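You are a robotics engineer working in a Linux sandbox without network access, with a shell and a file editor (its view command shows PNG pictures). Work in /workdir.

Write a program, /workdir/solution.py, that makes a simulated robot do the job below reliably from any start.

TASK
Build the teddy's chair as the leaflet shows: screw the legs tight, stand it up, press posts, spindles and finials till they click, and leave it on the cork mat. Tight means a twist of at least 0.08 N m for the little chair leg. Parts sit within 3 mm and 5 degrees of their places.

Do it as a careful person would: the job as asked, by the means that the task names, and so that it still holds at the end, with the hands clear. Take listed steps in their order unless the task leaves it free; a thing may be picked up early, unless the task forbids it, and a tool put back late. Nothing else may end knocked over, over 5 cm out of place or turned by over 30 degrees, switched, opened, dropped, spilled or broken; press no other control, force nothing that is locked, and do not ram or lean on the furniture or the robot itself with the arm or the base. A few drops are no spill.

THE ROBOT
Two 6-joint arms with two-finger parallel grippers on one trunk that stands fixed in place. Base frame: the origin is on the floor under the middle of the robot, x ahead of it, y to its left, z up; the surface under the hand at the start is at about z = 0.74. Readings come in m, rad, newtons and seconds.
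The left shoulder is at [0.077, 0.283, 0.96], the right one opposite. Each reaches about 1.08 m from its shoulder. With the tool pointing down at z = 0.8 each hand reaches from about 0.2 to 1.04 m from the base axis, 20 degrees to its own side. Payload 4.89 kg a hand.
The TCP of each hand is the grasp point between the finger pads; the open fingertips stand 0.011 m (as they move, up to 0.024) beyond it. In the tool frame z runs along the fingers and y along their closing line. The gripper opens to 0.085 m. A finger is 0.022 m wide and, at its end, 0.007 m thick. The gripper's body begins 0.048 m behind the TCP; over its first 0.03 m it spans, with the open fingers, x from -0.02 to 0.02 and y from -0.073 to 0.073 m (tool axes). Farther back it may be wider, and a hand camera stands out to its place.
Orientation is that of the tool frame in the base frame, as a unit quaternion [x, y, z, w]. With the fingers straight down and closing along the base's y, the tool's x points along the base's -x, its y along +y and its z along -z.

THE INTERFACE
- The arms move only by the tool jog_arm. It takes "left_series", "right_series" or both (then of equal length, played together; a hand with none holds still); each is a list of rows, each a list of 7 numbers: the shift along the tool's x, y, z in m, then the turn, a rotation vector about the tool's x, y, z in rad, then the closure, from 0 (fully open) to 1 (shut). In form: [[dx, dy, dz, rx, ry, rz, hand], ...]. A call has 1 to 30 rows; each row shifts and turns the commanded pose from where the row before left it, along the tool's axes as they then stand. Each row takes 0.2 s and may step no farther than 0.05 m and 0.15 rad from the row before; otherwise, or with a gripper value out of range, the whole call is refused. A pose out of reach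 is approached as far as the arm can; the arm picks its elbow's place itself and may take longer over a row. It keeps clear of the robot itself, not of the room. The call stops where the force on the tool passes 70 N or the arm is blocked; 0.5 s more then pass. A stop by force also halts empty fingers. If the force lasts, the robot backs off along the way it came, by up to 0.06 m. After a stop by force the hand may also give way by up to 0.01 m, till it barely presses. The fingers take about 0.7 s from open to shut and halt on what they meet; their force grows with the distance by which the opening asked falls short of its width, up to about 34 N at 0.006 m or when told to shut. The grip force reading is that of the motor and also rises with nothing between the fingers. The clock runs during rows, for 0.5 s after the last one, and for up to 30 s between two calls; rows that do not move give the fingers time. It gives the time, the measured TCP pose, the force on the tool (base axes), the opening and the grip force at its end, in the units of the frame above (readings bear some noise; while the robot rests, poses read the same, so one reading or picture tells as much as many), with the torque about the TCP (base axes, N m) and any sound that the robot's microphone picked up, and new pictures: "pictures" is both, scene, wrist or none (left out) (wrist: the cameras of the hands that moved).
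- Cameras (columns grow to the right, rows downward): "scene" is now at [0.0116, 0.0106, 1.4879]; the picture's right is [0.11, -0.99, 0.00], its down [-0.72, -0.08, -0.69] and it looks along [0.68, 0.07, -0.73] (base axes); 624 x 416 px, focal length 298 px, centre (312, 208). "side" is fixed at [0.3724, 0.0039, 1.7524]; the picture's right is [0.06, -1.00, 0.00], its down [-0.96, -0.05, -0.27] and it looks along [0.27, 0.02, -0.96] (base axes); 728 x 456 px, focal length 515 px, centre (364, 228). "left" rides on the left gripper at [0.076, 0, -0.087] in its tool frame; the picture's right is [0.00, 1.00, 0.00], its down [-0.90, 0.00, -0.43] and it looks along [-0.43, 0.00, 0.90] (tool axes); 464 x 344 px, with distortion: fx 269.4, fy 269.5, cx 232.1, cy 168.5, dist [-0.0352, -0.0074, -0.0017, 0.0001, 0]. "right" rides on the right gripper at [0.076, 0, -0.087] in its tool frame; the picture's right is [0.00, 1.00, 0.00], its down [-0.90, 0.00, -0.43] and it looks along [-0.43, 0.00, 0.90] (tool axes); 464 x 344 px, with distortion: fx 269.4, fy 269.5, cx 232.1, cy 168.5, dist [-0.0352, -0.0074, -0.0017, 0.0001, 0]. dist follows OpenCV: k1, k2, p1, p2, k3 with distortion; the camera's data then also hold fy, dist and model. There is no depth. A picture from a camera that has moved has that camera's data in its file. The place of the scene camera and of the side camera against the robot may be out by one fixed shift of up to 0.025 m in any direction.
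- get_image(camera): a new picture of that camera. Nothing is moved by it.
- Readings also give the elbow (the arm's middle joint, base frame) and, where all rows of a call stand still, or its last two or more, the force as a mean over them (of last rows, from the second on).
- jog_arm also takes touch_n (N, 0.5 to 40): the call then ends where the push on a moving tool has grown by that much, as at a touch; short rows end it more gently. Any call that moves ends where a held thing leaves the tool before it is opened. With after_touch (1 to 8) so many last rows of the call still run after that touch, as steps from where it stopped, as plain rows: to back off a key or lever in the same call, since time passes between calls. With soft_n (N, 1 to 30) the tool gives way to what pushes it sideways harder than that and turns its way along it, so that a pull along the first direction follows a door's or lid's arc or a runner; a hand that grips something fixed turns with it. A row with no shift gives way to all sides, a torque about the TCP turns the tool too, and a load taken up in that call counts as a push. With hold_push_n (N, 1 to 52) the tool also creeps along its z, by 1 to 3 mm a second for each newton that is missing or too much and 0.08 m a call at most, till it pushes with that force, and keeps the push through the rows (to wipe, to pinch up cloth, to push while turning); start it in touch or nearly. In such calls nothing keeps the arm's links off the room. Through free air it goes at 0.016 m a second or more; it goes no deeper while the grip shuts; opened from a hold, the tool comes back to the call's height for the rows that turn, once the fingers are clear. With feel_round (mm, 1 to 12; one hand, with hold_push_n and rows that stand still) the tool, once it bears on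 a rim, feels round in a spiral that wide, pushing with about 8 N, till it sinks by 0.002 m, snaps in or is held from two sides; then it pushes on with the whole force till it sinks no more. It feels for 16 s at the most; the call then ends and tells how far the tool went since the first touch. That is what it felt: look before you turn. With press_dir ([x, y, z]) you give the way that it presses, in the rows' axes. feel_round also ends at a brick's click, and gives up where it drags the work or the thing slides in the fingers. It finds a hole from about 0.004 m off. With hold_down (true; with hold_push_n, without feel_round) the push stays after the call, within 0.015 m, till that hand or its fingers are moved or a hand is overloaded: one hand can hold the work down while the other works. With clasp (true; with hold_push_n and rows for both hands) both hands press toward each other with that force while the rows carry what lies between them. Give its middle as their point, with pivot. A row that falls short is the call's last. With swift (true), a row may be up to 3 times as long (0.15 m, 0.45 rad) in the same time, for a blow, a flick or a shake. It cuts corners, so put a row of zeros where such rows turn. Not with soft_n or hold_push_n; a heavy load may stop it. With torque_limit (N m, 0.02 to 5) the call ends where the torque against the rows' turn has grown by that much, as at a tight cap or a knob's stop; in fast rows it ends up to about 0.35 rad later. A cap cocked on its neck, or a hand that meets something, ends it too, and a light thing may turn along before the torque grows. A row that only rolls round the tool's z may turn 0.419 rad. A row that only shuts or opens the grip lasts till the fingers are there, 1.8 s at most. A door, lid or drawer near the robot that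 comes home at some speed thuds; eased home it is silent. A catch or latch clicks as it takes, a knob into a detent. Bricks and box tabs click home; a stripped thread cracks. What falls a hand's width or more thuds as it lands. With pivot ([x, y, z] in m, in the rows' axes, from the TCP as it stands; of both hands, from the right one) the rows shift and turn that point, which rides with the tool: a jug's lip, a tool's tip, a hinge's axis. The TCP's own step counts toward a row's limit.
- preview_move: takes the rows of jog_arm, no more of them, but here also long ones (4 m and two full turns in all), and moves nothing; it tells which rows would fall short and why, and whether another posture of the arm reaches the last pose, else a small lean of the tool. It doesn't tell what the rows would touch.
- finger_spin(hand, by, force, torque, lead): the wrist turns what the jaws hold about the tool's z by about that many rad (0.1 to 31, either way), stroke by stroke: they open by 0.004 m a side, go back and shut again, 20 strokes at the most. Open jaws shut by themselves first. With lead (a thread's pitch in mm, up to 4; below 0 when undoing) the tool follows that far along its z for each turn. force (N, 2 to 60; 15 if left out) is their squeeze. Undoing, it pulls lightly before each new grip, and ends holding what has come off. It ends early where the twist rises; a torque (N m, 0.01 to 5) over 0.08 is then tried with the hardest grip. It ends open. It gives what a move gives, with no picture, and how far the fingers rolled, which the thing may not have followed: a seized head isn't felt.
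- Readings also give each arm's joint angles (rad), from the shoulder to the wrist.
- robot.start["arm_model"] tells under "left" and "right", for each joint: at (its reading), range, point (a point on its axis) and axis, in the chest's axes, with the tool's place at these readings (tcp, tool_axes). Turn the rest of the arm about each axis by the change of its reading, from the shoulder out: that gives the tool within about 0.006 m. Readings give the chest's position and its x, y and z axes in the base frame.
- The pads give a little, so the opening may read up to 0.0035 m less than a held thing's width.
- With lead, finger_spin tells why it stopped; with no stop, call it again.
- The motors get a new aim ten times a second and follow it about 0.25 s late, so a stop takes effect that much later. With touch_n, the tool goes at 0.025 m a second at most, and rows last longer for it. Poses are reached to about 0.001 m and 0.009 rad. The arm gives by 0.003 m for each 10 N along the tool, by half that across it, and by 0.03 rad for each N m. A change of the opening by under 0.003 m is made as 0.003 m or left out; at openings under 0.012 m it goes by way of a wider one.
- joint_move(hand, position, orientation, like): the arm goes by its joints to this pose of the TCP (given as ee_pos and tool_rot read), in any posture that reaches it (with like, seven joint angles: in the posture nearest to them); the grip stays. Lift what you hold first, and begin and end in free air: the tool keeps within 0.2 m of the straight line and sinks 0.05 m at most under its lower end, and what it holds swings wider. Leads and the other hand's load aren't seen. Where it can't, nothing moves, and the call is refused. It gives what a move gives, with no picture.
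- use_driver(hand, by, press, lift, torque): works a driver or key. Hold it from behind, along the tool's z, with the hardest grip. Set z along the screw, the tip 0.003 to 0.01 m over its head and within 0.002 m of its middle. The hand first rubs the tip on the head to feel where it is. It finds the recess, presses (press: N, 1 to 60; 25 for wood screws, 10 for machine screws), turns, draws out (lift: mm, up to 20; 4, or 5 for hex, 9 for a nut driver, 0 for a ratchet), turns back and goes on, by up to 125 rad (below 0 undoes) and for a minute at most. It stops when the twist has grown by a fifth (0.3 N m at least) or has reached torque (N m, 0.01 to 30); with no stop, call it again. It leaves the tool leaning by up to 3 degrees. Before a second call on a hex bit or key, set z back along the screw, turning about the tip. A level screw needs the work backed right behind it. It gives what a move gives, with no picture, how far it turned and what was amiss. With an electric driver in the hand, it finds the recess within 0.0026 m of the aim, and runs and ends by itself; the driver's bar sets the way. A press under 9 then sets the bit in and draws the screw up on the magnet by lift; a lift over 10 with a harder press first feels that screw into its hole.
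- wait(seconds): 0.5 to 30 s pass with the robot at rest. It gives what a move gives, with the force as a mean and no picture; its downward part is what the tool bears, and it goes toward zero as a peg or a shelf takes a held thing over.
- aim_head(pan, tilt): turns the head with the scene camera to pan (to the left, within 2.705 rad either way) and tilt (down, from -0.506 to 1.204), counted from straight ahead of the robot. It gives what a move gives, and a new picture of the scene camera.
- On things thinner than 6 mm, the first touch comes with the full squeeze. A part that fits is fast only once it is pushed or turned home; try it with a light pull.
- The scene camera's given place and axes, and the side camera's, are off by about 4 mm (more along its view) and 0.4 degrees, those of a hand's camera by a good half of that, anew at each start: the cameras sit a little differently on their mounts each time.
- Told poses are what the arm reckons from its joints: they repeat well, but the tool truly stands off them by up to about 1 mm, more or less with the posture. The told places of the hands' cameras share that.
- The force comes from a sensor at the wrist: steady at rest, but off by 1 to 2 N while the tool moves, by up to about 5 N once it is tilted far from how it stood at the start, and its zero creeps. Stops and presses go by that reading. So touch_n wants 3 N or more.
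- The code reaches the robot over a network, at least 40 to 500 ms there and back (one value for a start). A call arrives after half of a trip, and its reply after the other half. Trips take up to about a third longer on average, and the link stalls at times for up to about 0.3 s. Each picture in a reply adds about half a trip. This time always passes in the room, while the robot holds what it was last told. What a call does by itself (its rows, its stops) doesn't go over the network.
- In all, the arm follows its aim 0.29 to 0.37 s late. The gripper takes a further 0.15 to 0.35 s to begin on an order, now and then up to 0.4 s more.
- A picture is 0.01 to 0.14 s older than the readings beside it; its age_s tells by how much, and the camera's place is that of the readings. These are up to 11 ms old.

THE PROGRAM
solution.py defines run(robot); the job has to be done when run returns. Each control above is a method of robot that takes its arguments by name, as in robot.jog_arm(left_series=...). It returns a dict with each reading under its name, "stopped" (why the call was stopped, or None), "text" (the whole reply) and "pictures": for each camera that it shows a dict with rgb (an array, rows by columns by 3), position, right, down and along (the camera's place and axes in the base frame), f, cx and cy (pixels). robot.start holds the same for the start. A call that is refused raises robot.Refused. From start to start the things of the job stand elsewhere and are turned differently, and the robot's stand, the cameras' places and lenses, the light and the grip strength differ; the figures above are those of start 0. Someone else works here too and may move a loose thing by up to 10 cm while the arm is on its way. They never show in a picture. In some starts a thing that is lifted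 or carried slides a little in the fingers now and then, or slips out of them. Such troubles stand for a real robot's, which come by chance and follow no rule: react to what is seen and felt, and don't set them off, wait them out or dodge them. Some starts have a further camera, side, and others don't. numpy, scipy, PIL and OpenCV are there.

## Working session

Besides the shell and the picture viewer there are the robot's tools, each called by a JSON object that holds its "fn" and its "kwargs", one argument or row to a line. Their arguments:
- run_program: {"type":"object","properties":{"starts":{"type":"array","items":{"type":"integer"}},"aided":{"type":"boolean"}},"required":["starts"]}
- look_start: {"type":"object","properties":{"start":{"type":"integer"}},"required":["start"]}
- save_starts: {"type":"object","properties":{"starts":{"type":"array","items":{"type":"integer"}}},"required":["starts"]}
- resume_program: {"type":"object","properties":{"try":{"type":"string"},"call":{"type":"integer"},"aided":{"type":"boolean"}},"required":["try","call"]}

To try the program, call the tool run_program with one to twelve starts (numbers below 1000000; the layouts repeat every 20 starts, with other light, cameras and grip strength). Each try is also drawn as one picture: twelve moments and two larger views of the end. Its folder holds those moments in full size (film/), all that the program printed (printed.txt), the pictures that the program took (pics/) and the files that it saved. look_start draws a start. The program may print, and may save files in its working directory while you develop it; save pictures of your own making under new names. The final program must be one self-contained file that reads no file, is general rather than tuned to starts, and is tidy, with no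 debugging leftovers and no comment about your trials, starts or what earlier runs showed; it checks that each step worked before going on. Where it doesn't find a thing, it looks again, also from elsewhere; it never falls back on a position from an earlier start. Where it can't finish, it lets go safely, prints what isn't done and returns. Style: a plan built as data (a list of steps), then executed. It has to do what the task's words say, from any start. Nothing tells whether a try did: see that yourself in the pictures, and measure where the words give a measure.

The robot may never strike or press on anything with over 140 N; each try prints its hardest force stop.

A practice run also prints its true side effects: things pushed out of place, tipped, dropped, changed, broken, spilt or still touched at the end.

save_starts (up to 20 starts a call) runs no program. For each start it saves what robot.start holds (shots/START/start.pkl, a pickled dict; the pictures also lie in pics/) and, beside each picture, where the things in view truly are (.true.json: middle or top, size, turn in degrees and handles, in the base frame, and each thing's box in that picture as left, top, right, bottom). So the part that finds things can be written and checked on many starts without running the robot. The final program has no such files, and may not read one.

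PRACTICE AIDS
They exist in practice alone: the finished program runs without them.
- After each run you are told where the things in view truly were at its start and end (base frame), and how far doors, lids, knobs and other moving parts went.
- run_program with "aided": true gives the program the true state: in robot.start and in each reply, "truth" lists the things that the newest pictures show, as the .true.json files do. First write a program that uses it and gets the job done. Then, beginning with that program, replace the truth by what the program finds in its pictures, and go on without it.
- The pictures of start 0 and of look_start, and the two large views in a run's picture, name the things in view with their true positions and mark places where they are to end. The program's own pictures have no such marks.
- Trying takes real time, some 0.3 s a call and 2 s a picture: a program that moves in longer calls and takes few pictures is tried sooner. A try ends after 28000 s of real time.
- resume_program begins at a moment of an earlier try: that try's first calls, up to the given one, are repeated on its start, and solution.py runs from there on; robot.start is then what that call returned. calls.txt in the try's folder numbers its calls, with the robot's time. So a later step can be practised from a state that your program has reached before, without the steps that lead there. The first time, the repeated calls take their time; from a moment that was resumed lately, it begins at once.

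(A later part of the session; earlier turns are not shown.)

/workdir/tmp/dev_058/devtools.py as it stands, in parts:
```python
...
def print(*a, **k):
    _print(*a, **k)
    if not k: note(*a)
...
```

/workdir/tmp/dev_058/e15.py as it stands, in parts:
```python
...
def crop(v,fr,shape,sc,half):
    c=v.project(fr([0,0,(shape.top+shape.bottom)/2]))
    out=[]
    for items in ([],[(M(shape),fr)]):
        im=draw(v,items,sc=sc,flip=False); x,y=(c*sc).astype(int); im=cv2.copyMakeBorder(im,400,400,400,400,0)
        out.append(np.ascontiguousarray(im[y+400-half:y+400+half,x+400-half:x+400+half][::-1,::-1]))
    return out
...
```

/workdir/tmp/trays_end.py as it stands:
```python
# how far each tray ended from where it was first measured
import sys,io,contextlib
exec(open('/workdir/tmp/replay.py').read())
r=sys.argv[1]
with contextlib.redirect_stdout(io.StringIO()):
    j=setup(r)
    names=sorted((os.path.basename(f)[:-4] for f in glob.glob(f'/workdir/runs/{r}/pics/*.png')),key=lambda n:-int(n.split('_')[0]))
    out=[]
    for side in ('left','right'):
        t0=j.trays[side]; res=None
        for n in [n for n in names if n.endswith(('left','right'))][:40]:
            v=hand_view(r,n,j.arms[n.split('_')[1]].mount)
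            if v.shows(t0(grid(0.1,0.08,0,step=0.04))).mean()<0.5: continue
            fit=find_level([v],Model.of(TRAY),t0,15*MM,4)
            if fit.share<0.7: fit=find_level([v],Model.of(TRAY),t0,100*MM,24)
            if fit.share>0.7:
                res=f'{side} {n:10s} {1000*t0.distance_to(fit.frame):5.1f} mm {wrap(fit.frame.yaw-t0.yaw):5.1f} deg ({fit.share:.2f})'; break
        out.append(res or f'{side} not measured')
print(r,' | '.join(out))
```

{"fn": "run_program", "kwargs": {
  "starts": [93,94,95,96,97,98,99,100,101,102,103,104]
}}

```text
start 93: the program ran to its end; ended at 1180 s after 534 calls; force stops 0; side effects: none; picture: runs/061_start93/film.png
truly, at the start (base frame, m): cork mat top [0.759, 0.011, 0.744], turned -71.0 degrees; little chair seat middle [0.759, 0.011, 0.753], turned 109.0 degrees; armrest middle [0.792, 0.262, 0.773], turned -102.0 degrees; armrest middle [0.722, 0.367, 0.773], turned -12.0 degrees; top rail middle [0.63, -0.355, 0.777], turned -90.0 degrees; little chair leg middle [0.856, 0.374, 0.818], turned -102.0 degrees; little chair leg middle [0.843, 0.311, 0.818], turned -102.0 degrees; little chair leg middle [0.793, 0.388, 0.818], turned -102.0 degrees; little chair leg middle [0.779, 0.324, 0.818], turned -102.0 degrees; back post middle [0.81, -0.295, 0.824], turned -90.0 degrees; back post middle [0.81, -0.415, 0.824], turned -90.0 degrees; short arm post middle [0.695, -0.295, 0.789], turned -90.0 degrees; short arm post middle [0.695, -0.415, 0.789], turned -90.0 degrees; back spindle middle [0.753, -0.295, 0.821], turned -90.0 degrees; back spindle middle [0.78, -0.355, 0.821], turned -90.0 degrees; back spindle middle [0.753, -0.415, 0.821], turned -90.0 degrees
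truly, at the end (base frame, m): cork mat top [0.762, 0.011, 0.744], turned -71.0 degrees; little chair seat middle [0.745, 0.021, 0.878], turned 94.0 degrees; armrest middle [0.733, 0.086, 0.952], turned 94.0 degrees; armrest middle [0.742, -0.045, 0.952], turned 95.0 degrees; top rail middle [0.687, 0.017, 1.029], turned 94.0 degrees; little chair leg middle [0.699, 0.065, 0.811], turned -91.0 degrees; little chair leg middle [0.79, -0.024, 0.811], turned -94.0 degrees; little chair leg middle [0.706, -0.03, 0.811], turned -94.0 degrees; little chair leg middle [0.783, 0.072, 0.811], turned -93.0 degrees; back post middle [0.682, 0.082, 0.951], turned -86.0 degrees; back post middle [0.692, -0.049, 0.951], turned -86.0 degrees; short arm post middle [0.775, 0.089, 0.916], turned -176.0 degrees; short arm post middle [0.784, -0.043, 0.916], turned 4.0 degrees; back spindle middle [0.685, 0.048, 0.949], turned 4.0 degrees; back spindle middle [0.689, -0.015, 0.949], turned 4.0 degrees; back spindle middle [0.687, 0.016, 0.949], turned 4.0 degrees
stand the chair up: the left arm does not get to [0.599 0.004 0.871]: out of reach
The chair is built and stands on the mat.

start 94: the program ran to its end; ended at 1140 s after 558 calls; force stops 0; side effects: none; picture: runs/061_start94/film.png
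truly, at the start (base frame, m): cork mat top [0.642, -0.026, 0.744], turned -75.0 degrees; little chair seat middle [0.642, -0.026, 0.753], turned 105.0 degrees; armrest middle [0.747, 0.238, 0.773], turned -72.0 degrees; armrest middle [0.634, 0.293, 0.773], turned 18.0 degrees; top rail middle [0.58, -0.355, 0.777], turned -90.0 degrees; little chair leg middle [0.746, 0.367, 0.818], turned -72.0 degrees; little chair leg middle [0.767, 0.305, 0.818], turned -72.0 degrees; little chair leg middle [0.685, 0.347, 0.818], turned -72.0 degrees; little chair leg middle [0.705, 0.285, 0.818], turned -72.0 degrees; back post middle [0.76, -0.295, 0.824], turned -90.0 degrees; back post middle [0.76, -0.415, 0.824], turned -90.0 degrees; short arm post middle [0.645, -0.295, 0.789], turned -90.0 degrees; short arm post middle [0.645, -0.415, 0.789], turned -90.0 degrees; back spindle middle [0.703, -0.295, 0.821], turned -90.0 degrees; back spindle middle [0.73, -0.355, 0.821], turned -90.0 degrees; back spindle middle [0.703, -0.415, 0.821], turned -90.0 degrees
truly, at the end (base frame, m): cork mat top [0.645, -0.026, 0.744], turned -75.0 degrees; little chair seat middle [0.645, -0.025, 0.878], turned 94.0 degrees; armrest middle [0.634, 0.041, 0.952], turned 93.0 degrees; armrest middle [0.643, -0.092, 0.952], turned 93.0 degrees; top rail middle [0.588, -0.029, 1.029], turned 94.0 degrees; little chair leg middle [0.6, 0.02, 0.811], turned -94.0 degrees; little chair leg middle [0.69, -0.071, 0.811], turned -94.0 degrees; little chair leg middle [0.606, -0.076, 0.811], turned -95.0 degrees; little chair leg middle [0.684, 0.025, 0.811], turned -95.0 degrees; back post middle [0.583, 0.037, 0.951], turned -87.0 degrees; back post middle [0.591, -0.095, 0.951], turned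 -177.0 degrees; short arm post middle [0.676, 0.043, 0.916], turned -176.0 degrees; short arm post middle [0.684, -0.089, 0.916], turned 3.0 degrees; back spindle middle [0.585, 0.003, 0.949], turned 3.0 degrees; back spindle middle [0.589, -0.061, 0.949], turned 4.0 degrees; back spindle middle [0.587, -0.029, 0.949], turned 4.0 degrees
press in part 6 (back post): the back post did not go in
press in part 8 (short post): the short post did not go in
The chair is built and stands on the mat.

start 95: the program ran to its end; ended at 1178 s after 526 calls; force stops 0; side effects: none; picture: runs/061_start95/film.png
truly, at the start (base frame, m): cork mat top [0.655, -0.01, 0.744], turned -69.0 degrees; little chair seat middle [0.655, -0.01, 0.753], turned 111.0 degrees; armrest middle [0.69, 0.224, 0.773], turned -99.0 degrees; armrest middle [0.615, 0.325, 0.773], turned -9.0 degrees; top rail middle [0.58, -0.355, 0.777], turned -90.0 degrees; little chair leg middle [0.748, 0.339, 0.818], turned -99.0 degrees; little chair leg middle [0.738, 0.275, 0.818], turned -99.0 degrees; little chair leg middle [0.684, 0.349, 0.818], turned -99.0 degrees; little chair leg middle [0.674, 0.285, 0.818], turned -99.0 degrees; back post middle [0.76, -0.295, 0.824], turned -90.0 degrees; back post middle [0.76, -0.415, 0.824], turned -90.0 degrees; short arm post middle [0.645, -0.295, 0.789], turned -90.0 degrees; short arm post middle [0.645, -0.415, 0.789], turned -90.0 degrees; back spindle middle [0.703, -0.295, 0.821], turned -90.0 degrees; back spindle middle [0.73, -0.355, 0.821], turned -90.0 degrees; back spindle middle [0.703, -0.415, 0.821], turned -90.0 degrees
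truly, at the end (base frame, m): cork mat top [0.65, -0.007, 0.744], turned -69.0 degrees; little chair seat middle [0.651, -0.009, 0.878], turned 93.0 degrees; armrest middle [0.641, 0.057, 0.952], turned 94.0 degrees; armrest middle [0.649, -0.075, 0.952], turned 93.0 degrees; top rail middle [0.593, -0.012, 1.029], turned 93.0 degrees; little chair leg middle [0.606, 0.036, 0.811], turned -98.0 degrees; little chair leg middle [0.696, -0.054, 0.811], turned -96.0 degrees; little chair leg middle [0.612, -0.059, 0.811], turned -93.0 degrees; back post middle [0.589, 0.053, 0.951], turned -86.0 degrees; back post middle [0.597, -0.078, 0.951], turned -86.0 degrees; short arm post middle [0.682, 0.059, 0.916], turned -177.0 degrees; short arm post middle [0.69, -0.073, 0.916], turned 3.0 degrees; back spindle middle [0.591, 0.02, 0.949], turned 3.0 degrees; back spindle middle [0.595, -0.044, 0.949], turned 3.0 degrees; back spindle middle [0.593, -0.012, 0.949], turned 3.0 degrees; finial middle [0.59, 0.054, 1.05], turned -87.0 degrees
The chair is built and stands on the mat.

start 96: the program ran to its end; ended at 1449 s after 584 calls; force stops 0; side effects: none; picture: runs/061_start96/film.png
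truly, at the start (base frame, m): cork mat top [0.663, -0.054, 0.744], turned -104.0 degrees; little chair seat middle [0.663, -0.054, 0.753], turned 76.0 degrees; armrest middle [0.728, 0.207, 0.773], turned -100.0 degrees; armrest middle [0.655, 0.31, 0.773], turned -10.0 degrees; top rail middle [0.58, -0.405, 0.777], turned -90.0 degrees; little chair leg middle [0.788, 0.322, 0.818], turned -100.0 degrees; little chair leg middle [0.777, 0.258, 0.818], turned -100.0 degrees; little chair leg middle [0.724, 0.333, 0.818], turned -100.0 degrees; little chair leg middle [0.713, 0.269, 0.818], turned -100.0 degrees; back post middle [0.76, -0.345, 0.824], turned -90.0 degrees; back post middle [0.76, -0.465, 0.824], turned -90.0 degrees; short arm post middle [0.645, -0.345, 0.789], turned -90.0 degrees; short arm post middle [0.645, -0.465, 0.789], turned -90.0 degrees; back spindle middle [0.703, -0.345, 0.821], turned -90.0 degrees; back spindle middle [0.73, -0.405, 0.821], turned -90.0 degrees; back spindle middle [0.703, -0.465, 0.821], turned -90.0 degrees
truly, at the end (base frame, m): cork mat top [0.666, -0.053, 0.744], turned -104.0 degrees; little chair seat middle [0.667, -0.058, 0.878], turned 74.0 degrees; armrest middle [0.679, 0.008, 0.952], turned 74.0 degrees; armrest middle [0.643, -0.119, 0.952], turned 74.0 degrees; top rail middle [0.612, -0.042, 1.029], turned 74.0 degrees; little chair leg middle [0.64, 0.0, 0.811], turned -113.0 degrees; little chair leg middle [0.695, -0.115, 0.811], turned -112.0 degrees; little chair leg middle [0.614, -0.092, 0.811], turned -112.0 degrees; little chair leg middle [0.721, -0.023, 0.811], turned -110.0 degrees; back post middle [0.63, 0.022, 0.951], turned -106.0 degrees; back post middle [0.594, -0.105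, 0.951], turned -106.0 degrees; short arm post middle [0.719, -0.004, 0.916], turned 164.0 degrees; short arm post middle [0.683, -0.131, 0.916], turned -16.0 degrees; back spindle middle [0.62, -0.011, 0.949], turned -16.0 degrees; back spindle middle [0.603, -0.073, 0.949], turned -16.0 degrees; back spindle middle [0.612, -0.042, 0.949], turned -16.0 degrees
press in part 16 (finial): the hand did not get a good hold of the finial
press in part 16 (finial): something is in the way of the finial
press in part 16 (finial): something is in the way of the finial
The chair is built and stands on the mat.

start 97: the program ran to its end; ended at 1256 s after 525 calls; force stops 0; side effects: none; picture: runs/061_start97/film.png
truly, at the start (base frame, m): cork mat top [0.656, -0.077, 0.744], turned -74.0 degrees; little chair seat middle [0.656, -0.077, 0.753], turned 106.0 degrees; armrest middle [0.733, 0.177, 0.773], turned -98.0 degrees; armrest middle [0.656, 0.277, 0.773], turned -8.0 degrees; top rail middle [0.58, -0.405, 0.777], turned -90.0 degrees; little chair leg middle [0.79, 0.293, 0.818], turned -98.0 degrees; little chair leg middle [0.781, 0.229, 0.818], turned -98.0 degrees; little chair leg middle [0.726, 0.302, 0.818], turned -98.0 degrees; little chair leg middle [0.716, 0.238, 0.818], turned -98.0 degrees; back post middle [0.76, -0.345, 0.824], turned -90.0 degrees; back post middle [0.76, -0.465, 0.824], turned -90.0 degrees; short arm post middle [0.645, -0.345, 0.789], turned -90.0 degrees; short arm post middle [0.645, -0.465, 0.789], turned -90.0 degrees; back spindle middle [0.703, -0.345, 0.821], turned -90.0 degrees; back spindle middle [0.73, -0.405, 0.821], turned -90.0 degrees; back spindle middle [0.703, -0.465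, 0.821], turned -90.0 degrees
truly, at the end (base frame, m): cork mat top [0.659, -0.078, 0.744], turned -74.0 degrees; little chair seat middle [0.661, -0.078, 0.878], turned 91.0 degrees; armrest middle [0.653, -0.011, 0.952], turned 91.0 degrees; armrest middle [0.655, -0.143, 0.952], turned 91.0 degrees; top rail middle [0.603, -0.079, 1.029], turned 91.0 degrees; little chair leg middle [0.618, -0.03, 0.811], turned -98.0 degrees; little chair leg middle [0.704, -0.125, 0.811], turned -97.0 degrees; little chair leg middle [0.62, -0.126, 0.811], turned -97.0 degrees; little chair leg middle [0.702, -0.029, 0.811], turned -95.0 degrees; back post middle [0.602, -0.013, 0.951], turned -89.0 degrees; back post middle [0.604, -0.145, 0.951], turned -89.0 degrees; short arm post middle [0.695, -0.011, 0.916], turned -179.0 degrees; short arm post middle [0.697, -0.143, 0.916], turned 0.0 degrees; back spindle middle [0.602, -0.047, 0.949], turned 1.0 degrees; back spindle middle [0.603, -0.111, 0.949], turned 1.0 degrees; back spindle middle [0.603, -0.079, 0.949], turned 1.0 degrees
press in part 15 (finial): the finial did not go in
The chair is built and stands on the mat.

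start 98: the program ran to its end; ended at 1276 s after 545 calls; force stops 0; side effects: none; picture: runs/061_start98/film.png
truly, at the start (base frame, m): cork mat top [0.766, -0.062, 0.744], turned -115.0 degrees; little chair seat middle [0.766, -0.062, 0.753], turned 65.0 degrees; armrest middle [0.748, 0.217, 0.773], turned -120.0 degrees; armrest middle [0.715, 0.339, 0.773], turned -30.0 degrees; top rail middle [0.63, -0.405, 0.777], turned -90.0 degrees; little chair leg middle [0.845, 0.303, 0.818], turned -120.0 degrees; little chair leg middle [0.812, 0.247, 0.818], turned -120.0 degrees; little chair leg middle [0.789, 0.336, 0.818], turned -120.0 degrees; little chair leg middle [0.756, 0.28, 0.818], turned -120.0 degrees; back post middle [0.81, -0.345, 0.824], turned -90.0 degrees; back post middle [0.81, -0.465, 0.824], turned -90.0 degrees; short arm post middle [0.695, -0.345, 0.789], turned -90.0 degrees; short arm post middle [0.695, -0.465, 0.789], turned -90.0 degrees; back spindle middle [0.753, -0.345, 0.821], turned -90.0 degrees; back spindle middle [0.78, -0.405, 0.821], turned -90.0 degrees; back spindle middle [0.753, -0.465, 0.821], turned -90.0 degrees
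truly, at the end (base frame, m): cork mat top [0.768, -0.062, 0.744], turned -115.0 degrees; little chair seat middle [0.758, -0.025, 0.878], turned 69.0 degrees; armrest middle [0.776, 0.039, 0.952], turned 69.0 degrees; armrest middle [0.729, -0.084, 0.952], turned 69.0 degrees; top rail middle [0.704, -0.004, 1.029], turned 69.0 degrees; little chair leg middle [0.736, 0.035, 0.811], turned -117.0 degrees; little chair leg middle [0.78, -0.085, 0.811], turned -120.0 degrees; little chair leg middle [0.702, -0.055, 0.811], turned -124.0 degrees; little chair leg middle [0.814, 0.005, 0.811], turned -116.0 degrees; back post middle [0.727, 0.058, 0.951], turned -111.0 degrees; back post middle [0.68, -0.066, 0.951], turned -111.0 degrees; short arm post middle [0.814, 0.024, 0.916], turned 159.0 degrees; short arm post middle [0.767, -0.099, 0.916], turned -21.0 degrees; back spindle middle [0.715, 0.026, 0.949], turned -20.0 degrees; back spindle middle [0.692, -0.034, 0.949], turned -21.0 degrees; back spindle middle [0.704, -0.004, 0.949], turned -21.0 degrees
The chair is built and stands on the mat.

start 99: the program ran to its end; ended at 1528 s after 670 calls; force stops 0; side effects: none; picture: runs/061_start99/film.png
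truly, at the start (base frame, m): cork mat top [0.739, 0.045, 0.744], turned -66.0 degrees; little chair seat middle [0.739, 0.045, 0.753], turned 114.0 degrees; armrest middle [0.746, 0.311, 0.773], turned -99.0 degrees; armrest middle [0.67, 0.412, 0.773], turned -9.0 degrees; top rail middle [0.63, -0.305, 0.777], turned -90.0 degrees; little chair leg middle [0.804, 0.427, 0.818], turned -99.0 degrees; little chair leg middle [0.794, 0.363, 0.818], turned -99.0 degrees; little chair leg middle [0.739, 0.437, 0.818], turned -99.0 degrees; little chair leg middle [0.73, 0.372, 0.818], turned -99.0 degrees; back post middle [0.81, -0.245, 0.824], turned -90.0 degrees; back post middle [0.81, -0.365, 0.824], turned -90.0 degrees; short arm post middle [0.695, -0.245, 0.789], turned -90.0 degrees; short arm post middle [0.695, -0.365, 0.789], turned -90.0 degrees; back spindle middle [0.753, -0.245, 0.821], turned -90.0 degrees; back spindle middle [0.78, -0.305, 0.821], turned -90.0 degrees; back spindle middle [0.753, -0.365, 0.821], turned -90.0 degrees
truly, at the end (base frame, m): cork mat top [0.741, 0.044, 0.744], turned -65.0 degrees; little chair seat middle [0.741, 0.023, 0.878], turned 95.0 degrees; armrest middle [0.728, 0.088, 0.952], turned 94.0 degrees; armrest middle [0.74, -0.043, 0.952], turned 95.0 degrees; top rail middle [0.683, 0.018, 1.029], turned 95.0 degrees; little chair leg middle [0.695, 0.067, 0.811], turned -89.0 degrees; little chair leg middle [0.787, -0.021, 0.811], turned -90.0 degrees; little chair leg middle [0.703, -0.028, 0.811], turned -94.0 degrees; little chair leg middle [0.779, 0.074, 0.811], turned -3.0 degrees; back post middle [0.678, 0.084, 0.951], turned -85.0 degrees; back post middle [0.689, -0.048, 0.951], turned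 -85.0 degrees; short arm post middle [0.77, 0.092, 0.916], turned -175.0 degrees; short arm post middle [0.782, -0.04, 0.916], turned 4.0 degrees; back spindle middle [0.681, 0.05, 0.949], turned 5.0 degrees; back spindle middle [0.686, -0.014, 0.949], turned 5.0 degrees; back spindle middle [0.683, 0.018, 0.949], turned 4.0 degrees
screw in part 1 (leg): the leg did not go in
put on part 9 (armrest): the left hand lost what it held
put on part 10 (armrest): the armrest does not sit well in the hand
put on part 10 (armrest): the left hand lost what it held
  return _methods._mean(a, axis=axis, dtype=dtype,
  ret = ret.dtype.type(ret / rcount)
The chair is built and stands on the mat.

start 100: the program ran to its end; ended at 1313 s after 513 calls; force stops 0; side effects: none; picture: runs/061_start100/film.png
truly, at the start (base frame, m): cork mat top [0.718, 0.102, 0.744], turned -110.0 degrees; little chair seat middle [0.718, 0.102, 0.753], turned 70.0 degrees; armrest middle [0.729, 0.32, 0.773], turned -90.0 degrees; armrest middle [0.64, 0.408, 0.773], turned 0.0 degrees; top rail middle [0.58, -0.255, 0.777], turned -90.0 degrees; little chair leg middle [0.769, 0.443, 0.818], turned -90.0 degrees; little chair leg middle [0.769, 0.378, 0.818], turned -90.0 degrees; little chair leg middle [0.704, 0.443, 0.818], turned -90.0 degrees; little chair leg middle [0.704, 0.378, 0.818], turned -90.0 degrees; back post middle [0.76, -0.195, 0.824], turned -90.0 degrees; back post middle [0.76, -0.315, 0.824], turned -90.0 degrees; short arm post middle [0.645, -0.195, 0.789], turned -90.0 degrees; short arm post middle [0.645, -0.315, 0.789], turned -90.0 degrees; back spindle middle [0.703, -0.195, 0.821], turned -90.0 degrees; back spindle middle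 [0.73, -0.255, 0.821], turned -90.0 degrees; back spindle middle [0.703, -0.315, 0.821], turned -90.0 degrees
truly, at the end (base frame, m): cork mat top [0.721, 0.103, 0.744], turned -110.0 degrees; little chair seat middle [0.686, 0.082, 0.878], turned 68.0 degrees; armrest middle [0.705, 0.146, 0.952], turned 68.0 degrees; armrest middle [0.655, 0.023, 0.952], turned 69.0 degrees; top rail middle [0.633, 0.103, 1.029], turned 68.0 degrees; little chair leg middle [0.665, 0.142, 0.811], turned -119.0 degrees; little chair leg middle [0.707, 0.021, 0.811], turned -122.0 degrees; little chair leg middle [0.629, 0.053, 0.811], turned -120.0 degrees; little chair leg middle [0.743, 0.11, 0.811], turned -123.0 degrees; back post middle [0.657, 0.164, 0.951], turned -111.0 degrees; back post middle [0.608, 0.042, 0.951], turned -112.0 degrees; short arm post middle [0.743, 0.13, 0.916], turned 158.0 degrees; short arm post middle [0.694, 0.007, 0.916], turned -22.0 degrees; back spindle middle [0.644, 0.133, 0.949], turned -22.0 degrees; back spindle middle [0.62, 0.074, 0.949], turned -22.0 degrees; back spindle middle [0.632, 0.103, 0.949], turned -22.0 degrees
The chair is built and stands on the mat.

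start 101: the program ran to its end; ended at 1165 s after 513 calls; force stops 0; side effects: none; picture: runs/061_start101/film.png
truly, at the start (base frame, m): cork mat top [0.69, -0.13, 0.744], turned -79.0 degrees; little chair seat middle [0.69, -0.13, 0.753], turned 101.0 degrees; armrest middle [0.765, 0.149, 0.773], turned -95.0 degrees; armrest middle [0.683, 0.244, 0.773], turned -5.0 degrees; top rail middle [0.63, -0.455, 0.777], turned -90.0 degrees; little chair leg middle [0.815, 0.268, 0.818], turned -95.0 degrees; little chair leg middle [0.81, 0.203, 0.818], turned -95.0 degrees; little chair leg middle [0.751, 0.274, 0.818], turned -95.0 degrees; little chair leg middle [0.745, 0.209, 0.818], turned -95.0 degrees; back post middle [0.81, -0.395, 0.824], turned -90.0 degrees; back post middle [0.81, -0.515, 0.824], turned -90.0 degrees; short arm post middle [0.695, -0.395, 0.789], turned -90.0 degrees; short arm post middle [0.695, -0.515, 0.789], turned -90.0 degrees; back spindle middle [0.753, -0.395, 0.821], turned -90.0 degrees; back spindle middle [0.78, -0.455, 0.821], turned -90.0 degrees; back spindle middle [0.753, -0.515, 0.821], turned -90.0 degrees
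truly, at the end (base frame, m): cork mat top [0.692, -0.131, 0.744], turned -79.0 degrees; little chair seat middle [0.688, -0.112, 0.878], turned 59.0 degrees; armrest middle [0.716, -0.052, 0.952], turned 59.0 degrees; armrest middle [0.649, -0.165, 0.952], turned 59.0 degrees; top rail middle [0.638, -0.082, 1.029], turned 59.0 degrees; little chair leg middle [0.677, -0.049, 0.811], turned -130.0 degrees; little chair leg middle [0.699, -0.175, 0.811], turned -130.0 degrees; little chair leg middle [0.627, -0.131, 0.811], turned -130.0 degrees; little chair leg middle [0.749, -0.092, 0.811], turned -128.0 degrees; back post middle [0.672, -0.025, 0.951], turned -121.0 degrees; back post middle [0.604, -0.139, 0.951], turned -121.0 degrees; short arm post middle [0.752, -0.073, 0.916], turned 149.0 degrees; short arm post middle [0.684, -0.186, 0.916], turned -31.0 degrees; back spindle middle [0.655, -0.055, 0.949], turned -31.0 degrees; back spindle middle [0.622, -0.109, 0.949], turned -32.0 degrees; back spindle middle [0.638, -0.082, 0.949], turned -31.0 degrees
The chair is built and stands on the mat.

start 102: the program ran to its end; ended at 1112 s after 549 calls; force stops 0; side effects: none; picture: runs/061_start102/film.png
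truly, at the start (base frame, m): cork mat top [0.692, -0.154, 0.744], turned -91.0 degrees; little chair seat middle [0.692, -0.154, 0.753], turned 89.0 degrees; armrest middle [0.692, 0.119, 0.773], turned -92.0 degrees; armrest middle [0.605, 0.211, 0.773], turned -2.0 degrees; top rail middle [0.58, -0.455, 0.777], turned -90.0 degrees; little chair leg middle [0.736, 0.241, 0.818], turned -92.0 degrees; little chair leg middle [0.734, 0.176, 0.818], turned -92.0 degrees; little chair leg middle [0.671, 0.243, 0.818], turned -92.0 degrees; little chair leg middle [0.669, 0.178, 0.818], turned -92.0 degrees; back post middle [0.76, -0.395, 0.824], turned -90.0 degrees; back post middle [0.76, -0.515, 0.824], turned -90.0 degrees; short arm post middle [0.645, -0.395, 0.789], turned -90.0 degrees; short arm post middle [0.645, -0.515, 0.789], turned -90.0 degrees; back spindle middle [0.703, -0.395, 0.821], turned -90.0 degrees; back spindle middle [0.73, -0.455, 0.821], turned -90.0 degrees; back spindle middle [0.703, -0.515, 0.821], turned -90.0 degrees
truly, at the end (base frame, m): cork mat top [0.694, -0.155, 0.744], turned -91.0 degrees; little chair seat middle [0.684, -0.129, 0.878], turned 55.0 degrees; armrest middle [0.716, -0.071, 0.952], turned 55.0 degrees; armrest middle [0.641, -0.179, 0.952], turned 55.0 degrees; top rail middle [0.637, -0.096, 1.029], turned 55.0 degrees; little chair leg middle [0.677, -0.065, 0.811], turned -133.0 degrees; little chair leg middle [0.691, -0.192, 0.811], turned -132.0 degrees; little chair leg middle [0.622, -0.144, 0.811], turned -135.0 degrees; little chair leg middle [0.746, -0.114, 0.811], turned -135.0 degrees; back post middle [0.674, -0.042, 0.951], turned -125.0 degrees; back post middle [0.599, -0.15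, 0.951], turned -125.0 degrees; short arm post middle [0.75, -0.095, 0.916], turned 145.0 degrees; short arm post middle [0.675, -0.203, 0.916], turned -35.0 degrees; back spindle middle [0.655, -0.069, 0.949], turned -35.0 degrees; back spindle middle [0.618, -0.122, 0.949], turned -35.0 degrees; back spindle middle [0.636, -0.096, 0.949], turned -35.0 degrees
The chair is built and stands on the mat.

start 103: the program ran to its end; ended at 1148 s after 561 calls; force stops 0; side effects: none; picture: runs/061_start103/film.png
truly, at the start (base frame, m): cork mat top [0.656, 0.018, 0.744], turned -77.0 degrees; little chair seat middle [0.656, 0.018, 0.753], turned 103.0 degrees; armrest middle [0.759, 0.29, 0.773], turned -64.0 degrees; armrest middle [0.64, 0.33, 0.773], turned 26.0 degrees; top rail middle [0.58, -0.305, 0.777], turned -90.0 degrees; little chair leg middle [0.741, 0.418, 0.818], turned -64.0 degrees; little chair leg middle [0.769, 0.36, 0.818], turned -64.0 degrees; little chair leg middle [0.682, 0.39, 0.818], turned -64.0 degrees; little chair leg middle [0.711, 0.331, 0.818], turned -64.0 degrees; back post middle [0.76, -0.245, 0.824], turned -90.0 degrees; back post middle [0.76, -0.365, 0.824], turned -90.0 degrees; short arm post middle [0.645, -0.245, 0.789], turned -90.0 degrees; short arm post middle [0.645, -0.365, 0.789], turned -90.0 degrees; back spindle middle [0.703, -0.245, 0.821], turned -90.0 degrees; back spindle middle [0.73, -0.305, 0.821], turned -90.0 degrees; back spindle middle [0.703, -0.365, 0.821], turned -90.0 degrees
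truly, at the end (base frame, m): cork mat top [0.657, 0.018, 0.744], turned -78.0 degrees; little chair seat middle [0.657, 0.02, 0.878], turned 94.0 degrees; armrest middle [0.646, 0.086, 0.952], turned 94.0 degrees; armrest middle [0.655, -0.046, 0.952], turned 94.0 degrees; top rail middle [0.599, 0.015, 1.029], turned 94.0 degrees; little chair leg middle [0.612, 0.065, 0.811], turned -94.0 degrees; little chair leg middle [0.702, -0.025, 0.811], turned -98.0 degrees; little chair leg middle [0.619, -0.031, 0.811], turned -94.0 degrees; little chair leg middle [0.696, 0.071, 0.811], turned -93.0 degrees; back post middle [0.595, 0.082, 0.951], turned -86.0 degrees; back post middle [0.604, -0.05, 0.951], turned -86.0 degrees; short arm post middle [0.688, 0.088, 0.916], turned -176.0 degrees; short arm post middle [0.697, -0.044, 0.916], turned 4.0 degrees; back spindle middle [0.597, 0.048, 0.949], turned 4.0 degrees; back spindle middle [0.602, -0.016, 0.949], turned 5.0 degrees; back spindle middle [0.599, 0.016, 0.949], turned 4.0 degrees
screw in part 1 (leg): the leg did not go in
screw in part 4 (leg): the leg did not go in
The chair is built and stands on the mat.

start 104: the program ran to its end; ended at 1093 s after 534 calls; force stops 0; side effects: none; picture: runs/061_start104/film.png
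truly, at the start (base frame, m): cork mat top [0.757, -0.058, 0.744], turned -112.0 degrees; little chair seat middle [0.757, -0.058, 0.753], turned 68.0 degrees; armrest middle [0.759, 0.193, 0.773], turned -85.0 degrees; armrest middle [0.661, 0.273, 0.773], turned 5.0 degrees; top rail middle [0.63, -0.405, 0.777], turned -90.0 degrees; little chair leg middle [0.787, 0.319, 0.818], turned -85.0 degrees; little chair leg middle [0.793, 0.255, 0.818], turned -85.0 degrees; little chair leg middle [0.722, 0.313, 0.818], turned -85.0 degrees; little chair leg middle [0.728, 0.248, 0.818], turned -85.0 degrees; back post middle [0.81, -0.345, 0.824], turned -90.0 degrees; back post middle [0.81, -0.465, 0.824], turned -90.0 degrees; short arm post middle [0.695, -0.345, 0.789], turned -90.0 degrees; short arm post middle [0.695, -0.465, 0.789], turned -90.0 degrees; back spindle middle [0.753, -0.345, 0.821], turned -90.0 degrees; back spindle middle [0.78, -0.405, 0.821], turned -90.0 degrees; back spindle middle [0.753, -0.465, 0.821], turned -90.0 degrees
truly, at the end (base frame, m): cork mat top [0.759, -0.058, 0.744], turned -112.0 degrees; little chair seat middle [0.757, -0.038, 0.878], turned 60.0 degrees; armrest middle [0.784, 0.023, 0.952], turned 60.0 degrees; armrest middle [0.719, -0.092, 0.952], turned 60.0 degrees; top rail middle [0.706, -0.009, 1.029], turned 60.0 degrees; little chair leg middle [0.745, 0.024, 0.811], turned -126.0 degrees; little chair leg middle [0.77, -0.101, 0.811], turned -125.0 degrees; little chair leg middle [0.697, -0.059, 0.811], turned -128.0 degrees; little chair leg middle [0.818, -0.017, 0.811], turned -126.0 degrees; back post middle [0.74, 0.048, 0.951], turned -120.0 degrees; back post middle [0.674, -0.067, 0.951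], turned -119.0 degrees; short arm post middle [0.82, 0.002, 0.916], turned 150.0 degrees; short arm post middle [0.755, -0.113, 0.916], turned -30.0 degrees; back spindle middle [0.723, 0.018, 0.949], turned -30.0 degrees; back spindle middle [0.691, -0.037, 0.949], turned -30.0 degrees; back spindle middle [0.707, -0.009, 0.949], turned -30.0 degrees
The chair is built and stands on the mat.
```

```bash
cd /workdir; md5sum solution.py runs/061_start*/solution.py | cut -c1-32 | sort | uniq -c; ls -d runs/061_* | xargs -n1 basename | OMP_NUM_THREADS=1 timeout 540 xargs -P 2 -n1 python3 tmp/trays_end.py 2>&1 | sort -V
python3 - <<'E'
import numpy as np
# mat (x,y,turn), seat (x,y,turn) at the end, as the run told them
D={93:((762,11,-71),(745,21,94)),94:((645,-26,-75),(645,-25,94)),95:((650,-7,-69),(651,-9,93)),96:((666,-53,-104),(667,-58,74)),
97:((659,-78,-74),(661,-78,91)),98:((768,-62,-115),(758,-25,69)),99:((741,44,-65),(741,23,95)),100:((721,103,-110),(686,82,68)),
101:((692,-131,-79),(688,-112,59)),102:((694,-155,-91),(684,-129,55)),103:((657,18,-78),(657,20,94)),104:((759,-58,-112),(757,-38,60))}
def R(a): a=np.radians(a); return np.array([[np.cos(a),-np.sin(a)],[np.sin(a),np.cos(a)]])
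for s,(m,c) in D.items():
    feet=np.array([[48*a,42*b] for a in(1,-1) for b in(1,-1)])@R(c[2]).T+c[:2]
    loc=(feet-m[:2])@R(m[2])
    print(s,'least margin from a foot centre to the mat edge, mm:',round((np.array([123,103])-np.abs(loc)).min()))
E
```

```text
     13 b82318972a03cb4801bd2614905058f5
061_start93 left 589_left     1.5 mm   0.0 deg (1.00) | right 589_left     1.3 mm  -0.0 deg (1.00)
061_start94 left 612_right    2.5 mm   0.7 deg (1.00) | right 612_right    0.5 mm  -0.1 deg (0.99)
061_start95 left 580_right    3.3 mm   0.1 deg (0.93) | right 580_right    2.3 mm   0.0 deg (1.00)
061_start96 left 641_right    4.7 mm  -0.2 deg (0.80) | right 641_right    3.2 mm   0.0 deg (0.93)
061_start97 left 580_right    5.9 mm   0.1 deg (0.83) | right 580_right    0.3 mm  -0.1 deg (0.93)
061_start98 left 599_right    4.5 mm   0.2 deg (1.00) | right 593_left     3.7 mm  -0.3 deg (1.00)
061_start99 left 729_left     0.4 mm   0.0 deg (1.00) | right 729_left     4.1 mm   0.3 deg (0.82)
061_start100 left 569_left     1.1 mm   0.1 deg (0.87) | right 569_left     1.5 mm   0.5 deg (0.89)
061_start101 left 566_right    6.0 mm  -0.3 deg (0.94) | right 566_right    1.1 mm  -0.0 deg (0.79)
061_start102 left 603_right    4.3 mm  -0.3 deg (0.91) | right 603_right    0.6 mm  -0.0 deg (1.00)
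061_start103 left 616_left     0.9 mm   0.0 deg (1.00) | right 616_left     3.2 mm   0.3 deg (0.99)
061_start104 left 586_right    2.2 mm   0.1 deg (0.96) | right 586_right    1.3 mm  -0.1 deg (1.00)
93 least margin from a foot centre to the mat edge, mm: 37
94 least margin from a foot centre to the mat edge, mm: 52
95 least margin from a foot centre to the mat edge, mm: 48
96 least margin from a foot centre to the mat edge, mm: 57
97 least margin from a foot centre to the mat edge, mm: 48
98 least margin from a foot centre to the mat edge, mm: 33
99 least margin from a foot centre to the mat edge, mm: 38
100 least margin from a foot centre to the mat edge, mm: 34
101 least margin from a foot centre to the mat edge, mm: 39
102 least margin from a foot centre to the mat edge, mm: 31
103 least margin from a foot centre to the mat edge, mm: 54
104 least margin from a foot centre to the mat edge, mm: 45
```

```bash
cd /workdir && python3 - <<'E'
from PIL import Image, ImageDraw
import glob,os
M=Image.new('RGB',(4*464,3*344)); N=Image.new('RGB',(4*480,6*230))
for k,s in enumerate(range(93,105)):
    fs=sorted(glob.glob(f'runs/061_start{s}/pics/*.png'),key=lambda f:int(os.path.basename(f).split('_')[0]))
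    i=Image.open(fs[-1]).convert('RGB').rotate(180); ImageDraw.Draw(i).text((5,5),f'{s} {os.path.basename(fs[-1])}',fill=(255,255,0)); M.paste(i,(k%4*464,k//4*344))
    film=sorted(glob.glob(f'runs/061_start{s}/film/*.png'))
    for n,f in enumerate((film[1],film[-1])):
        i=Image.open(f).convert('RGB').crop((80,50,560,280)); ImageDraw.Draw(i).text((5,5),f'{s} {os.path.basename(f)}',fill=(255,255,0))
        N.paste(i,((k%2*2+n)*480,k//2*230))
M.save('tmp/ends061.png'); N.save('tmp/tables061.png')
E
```

```text
(no output)
```

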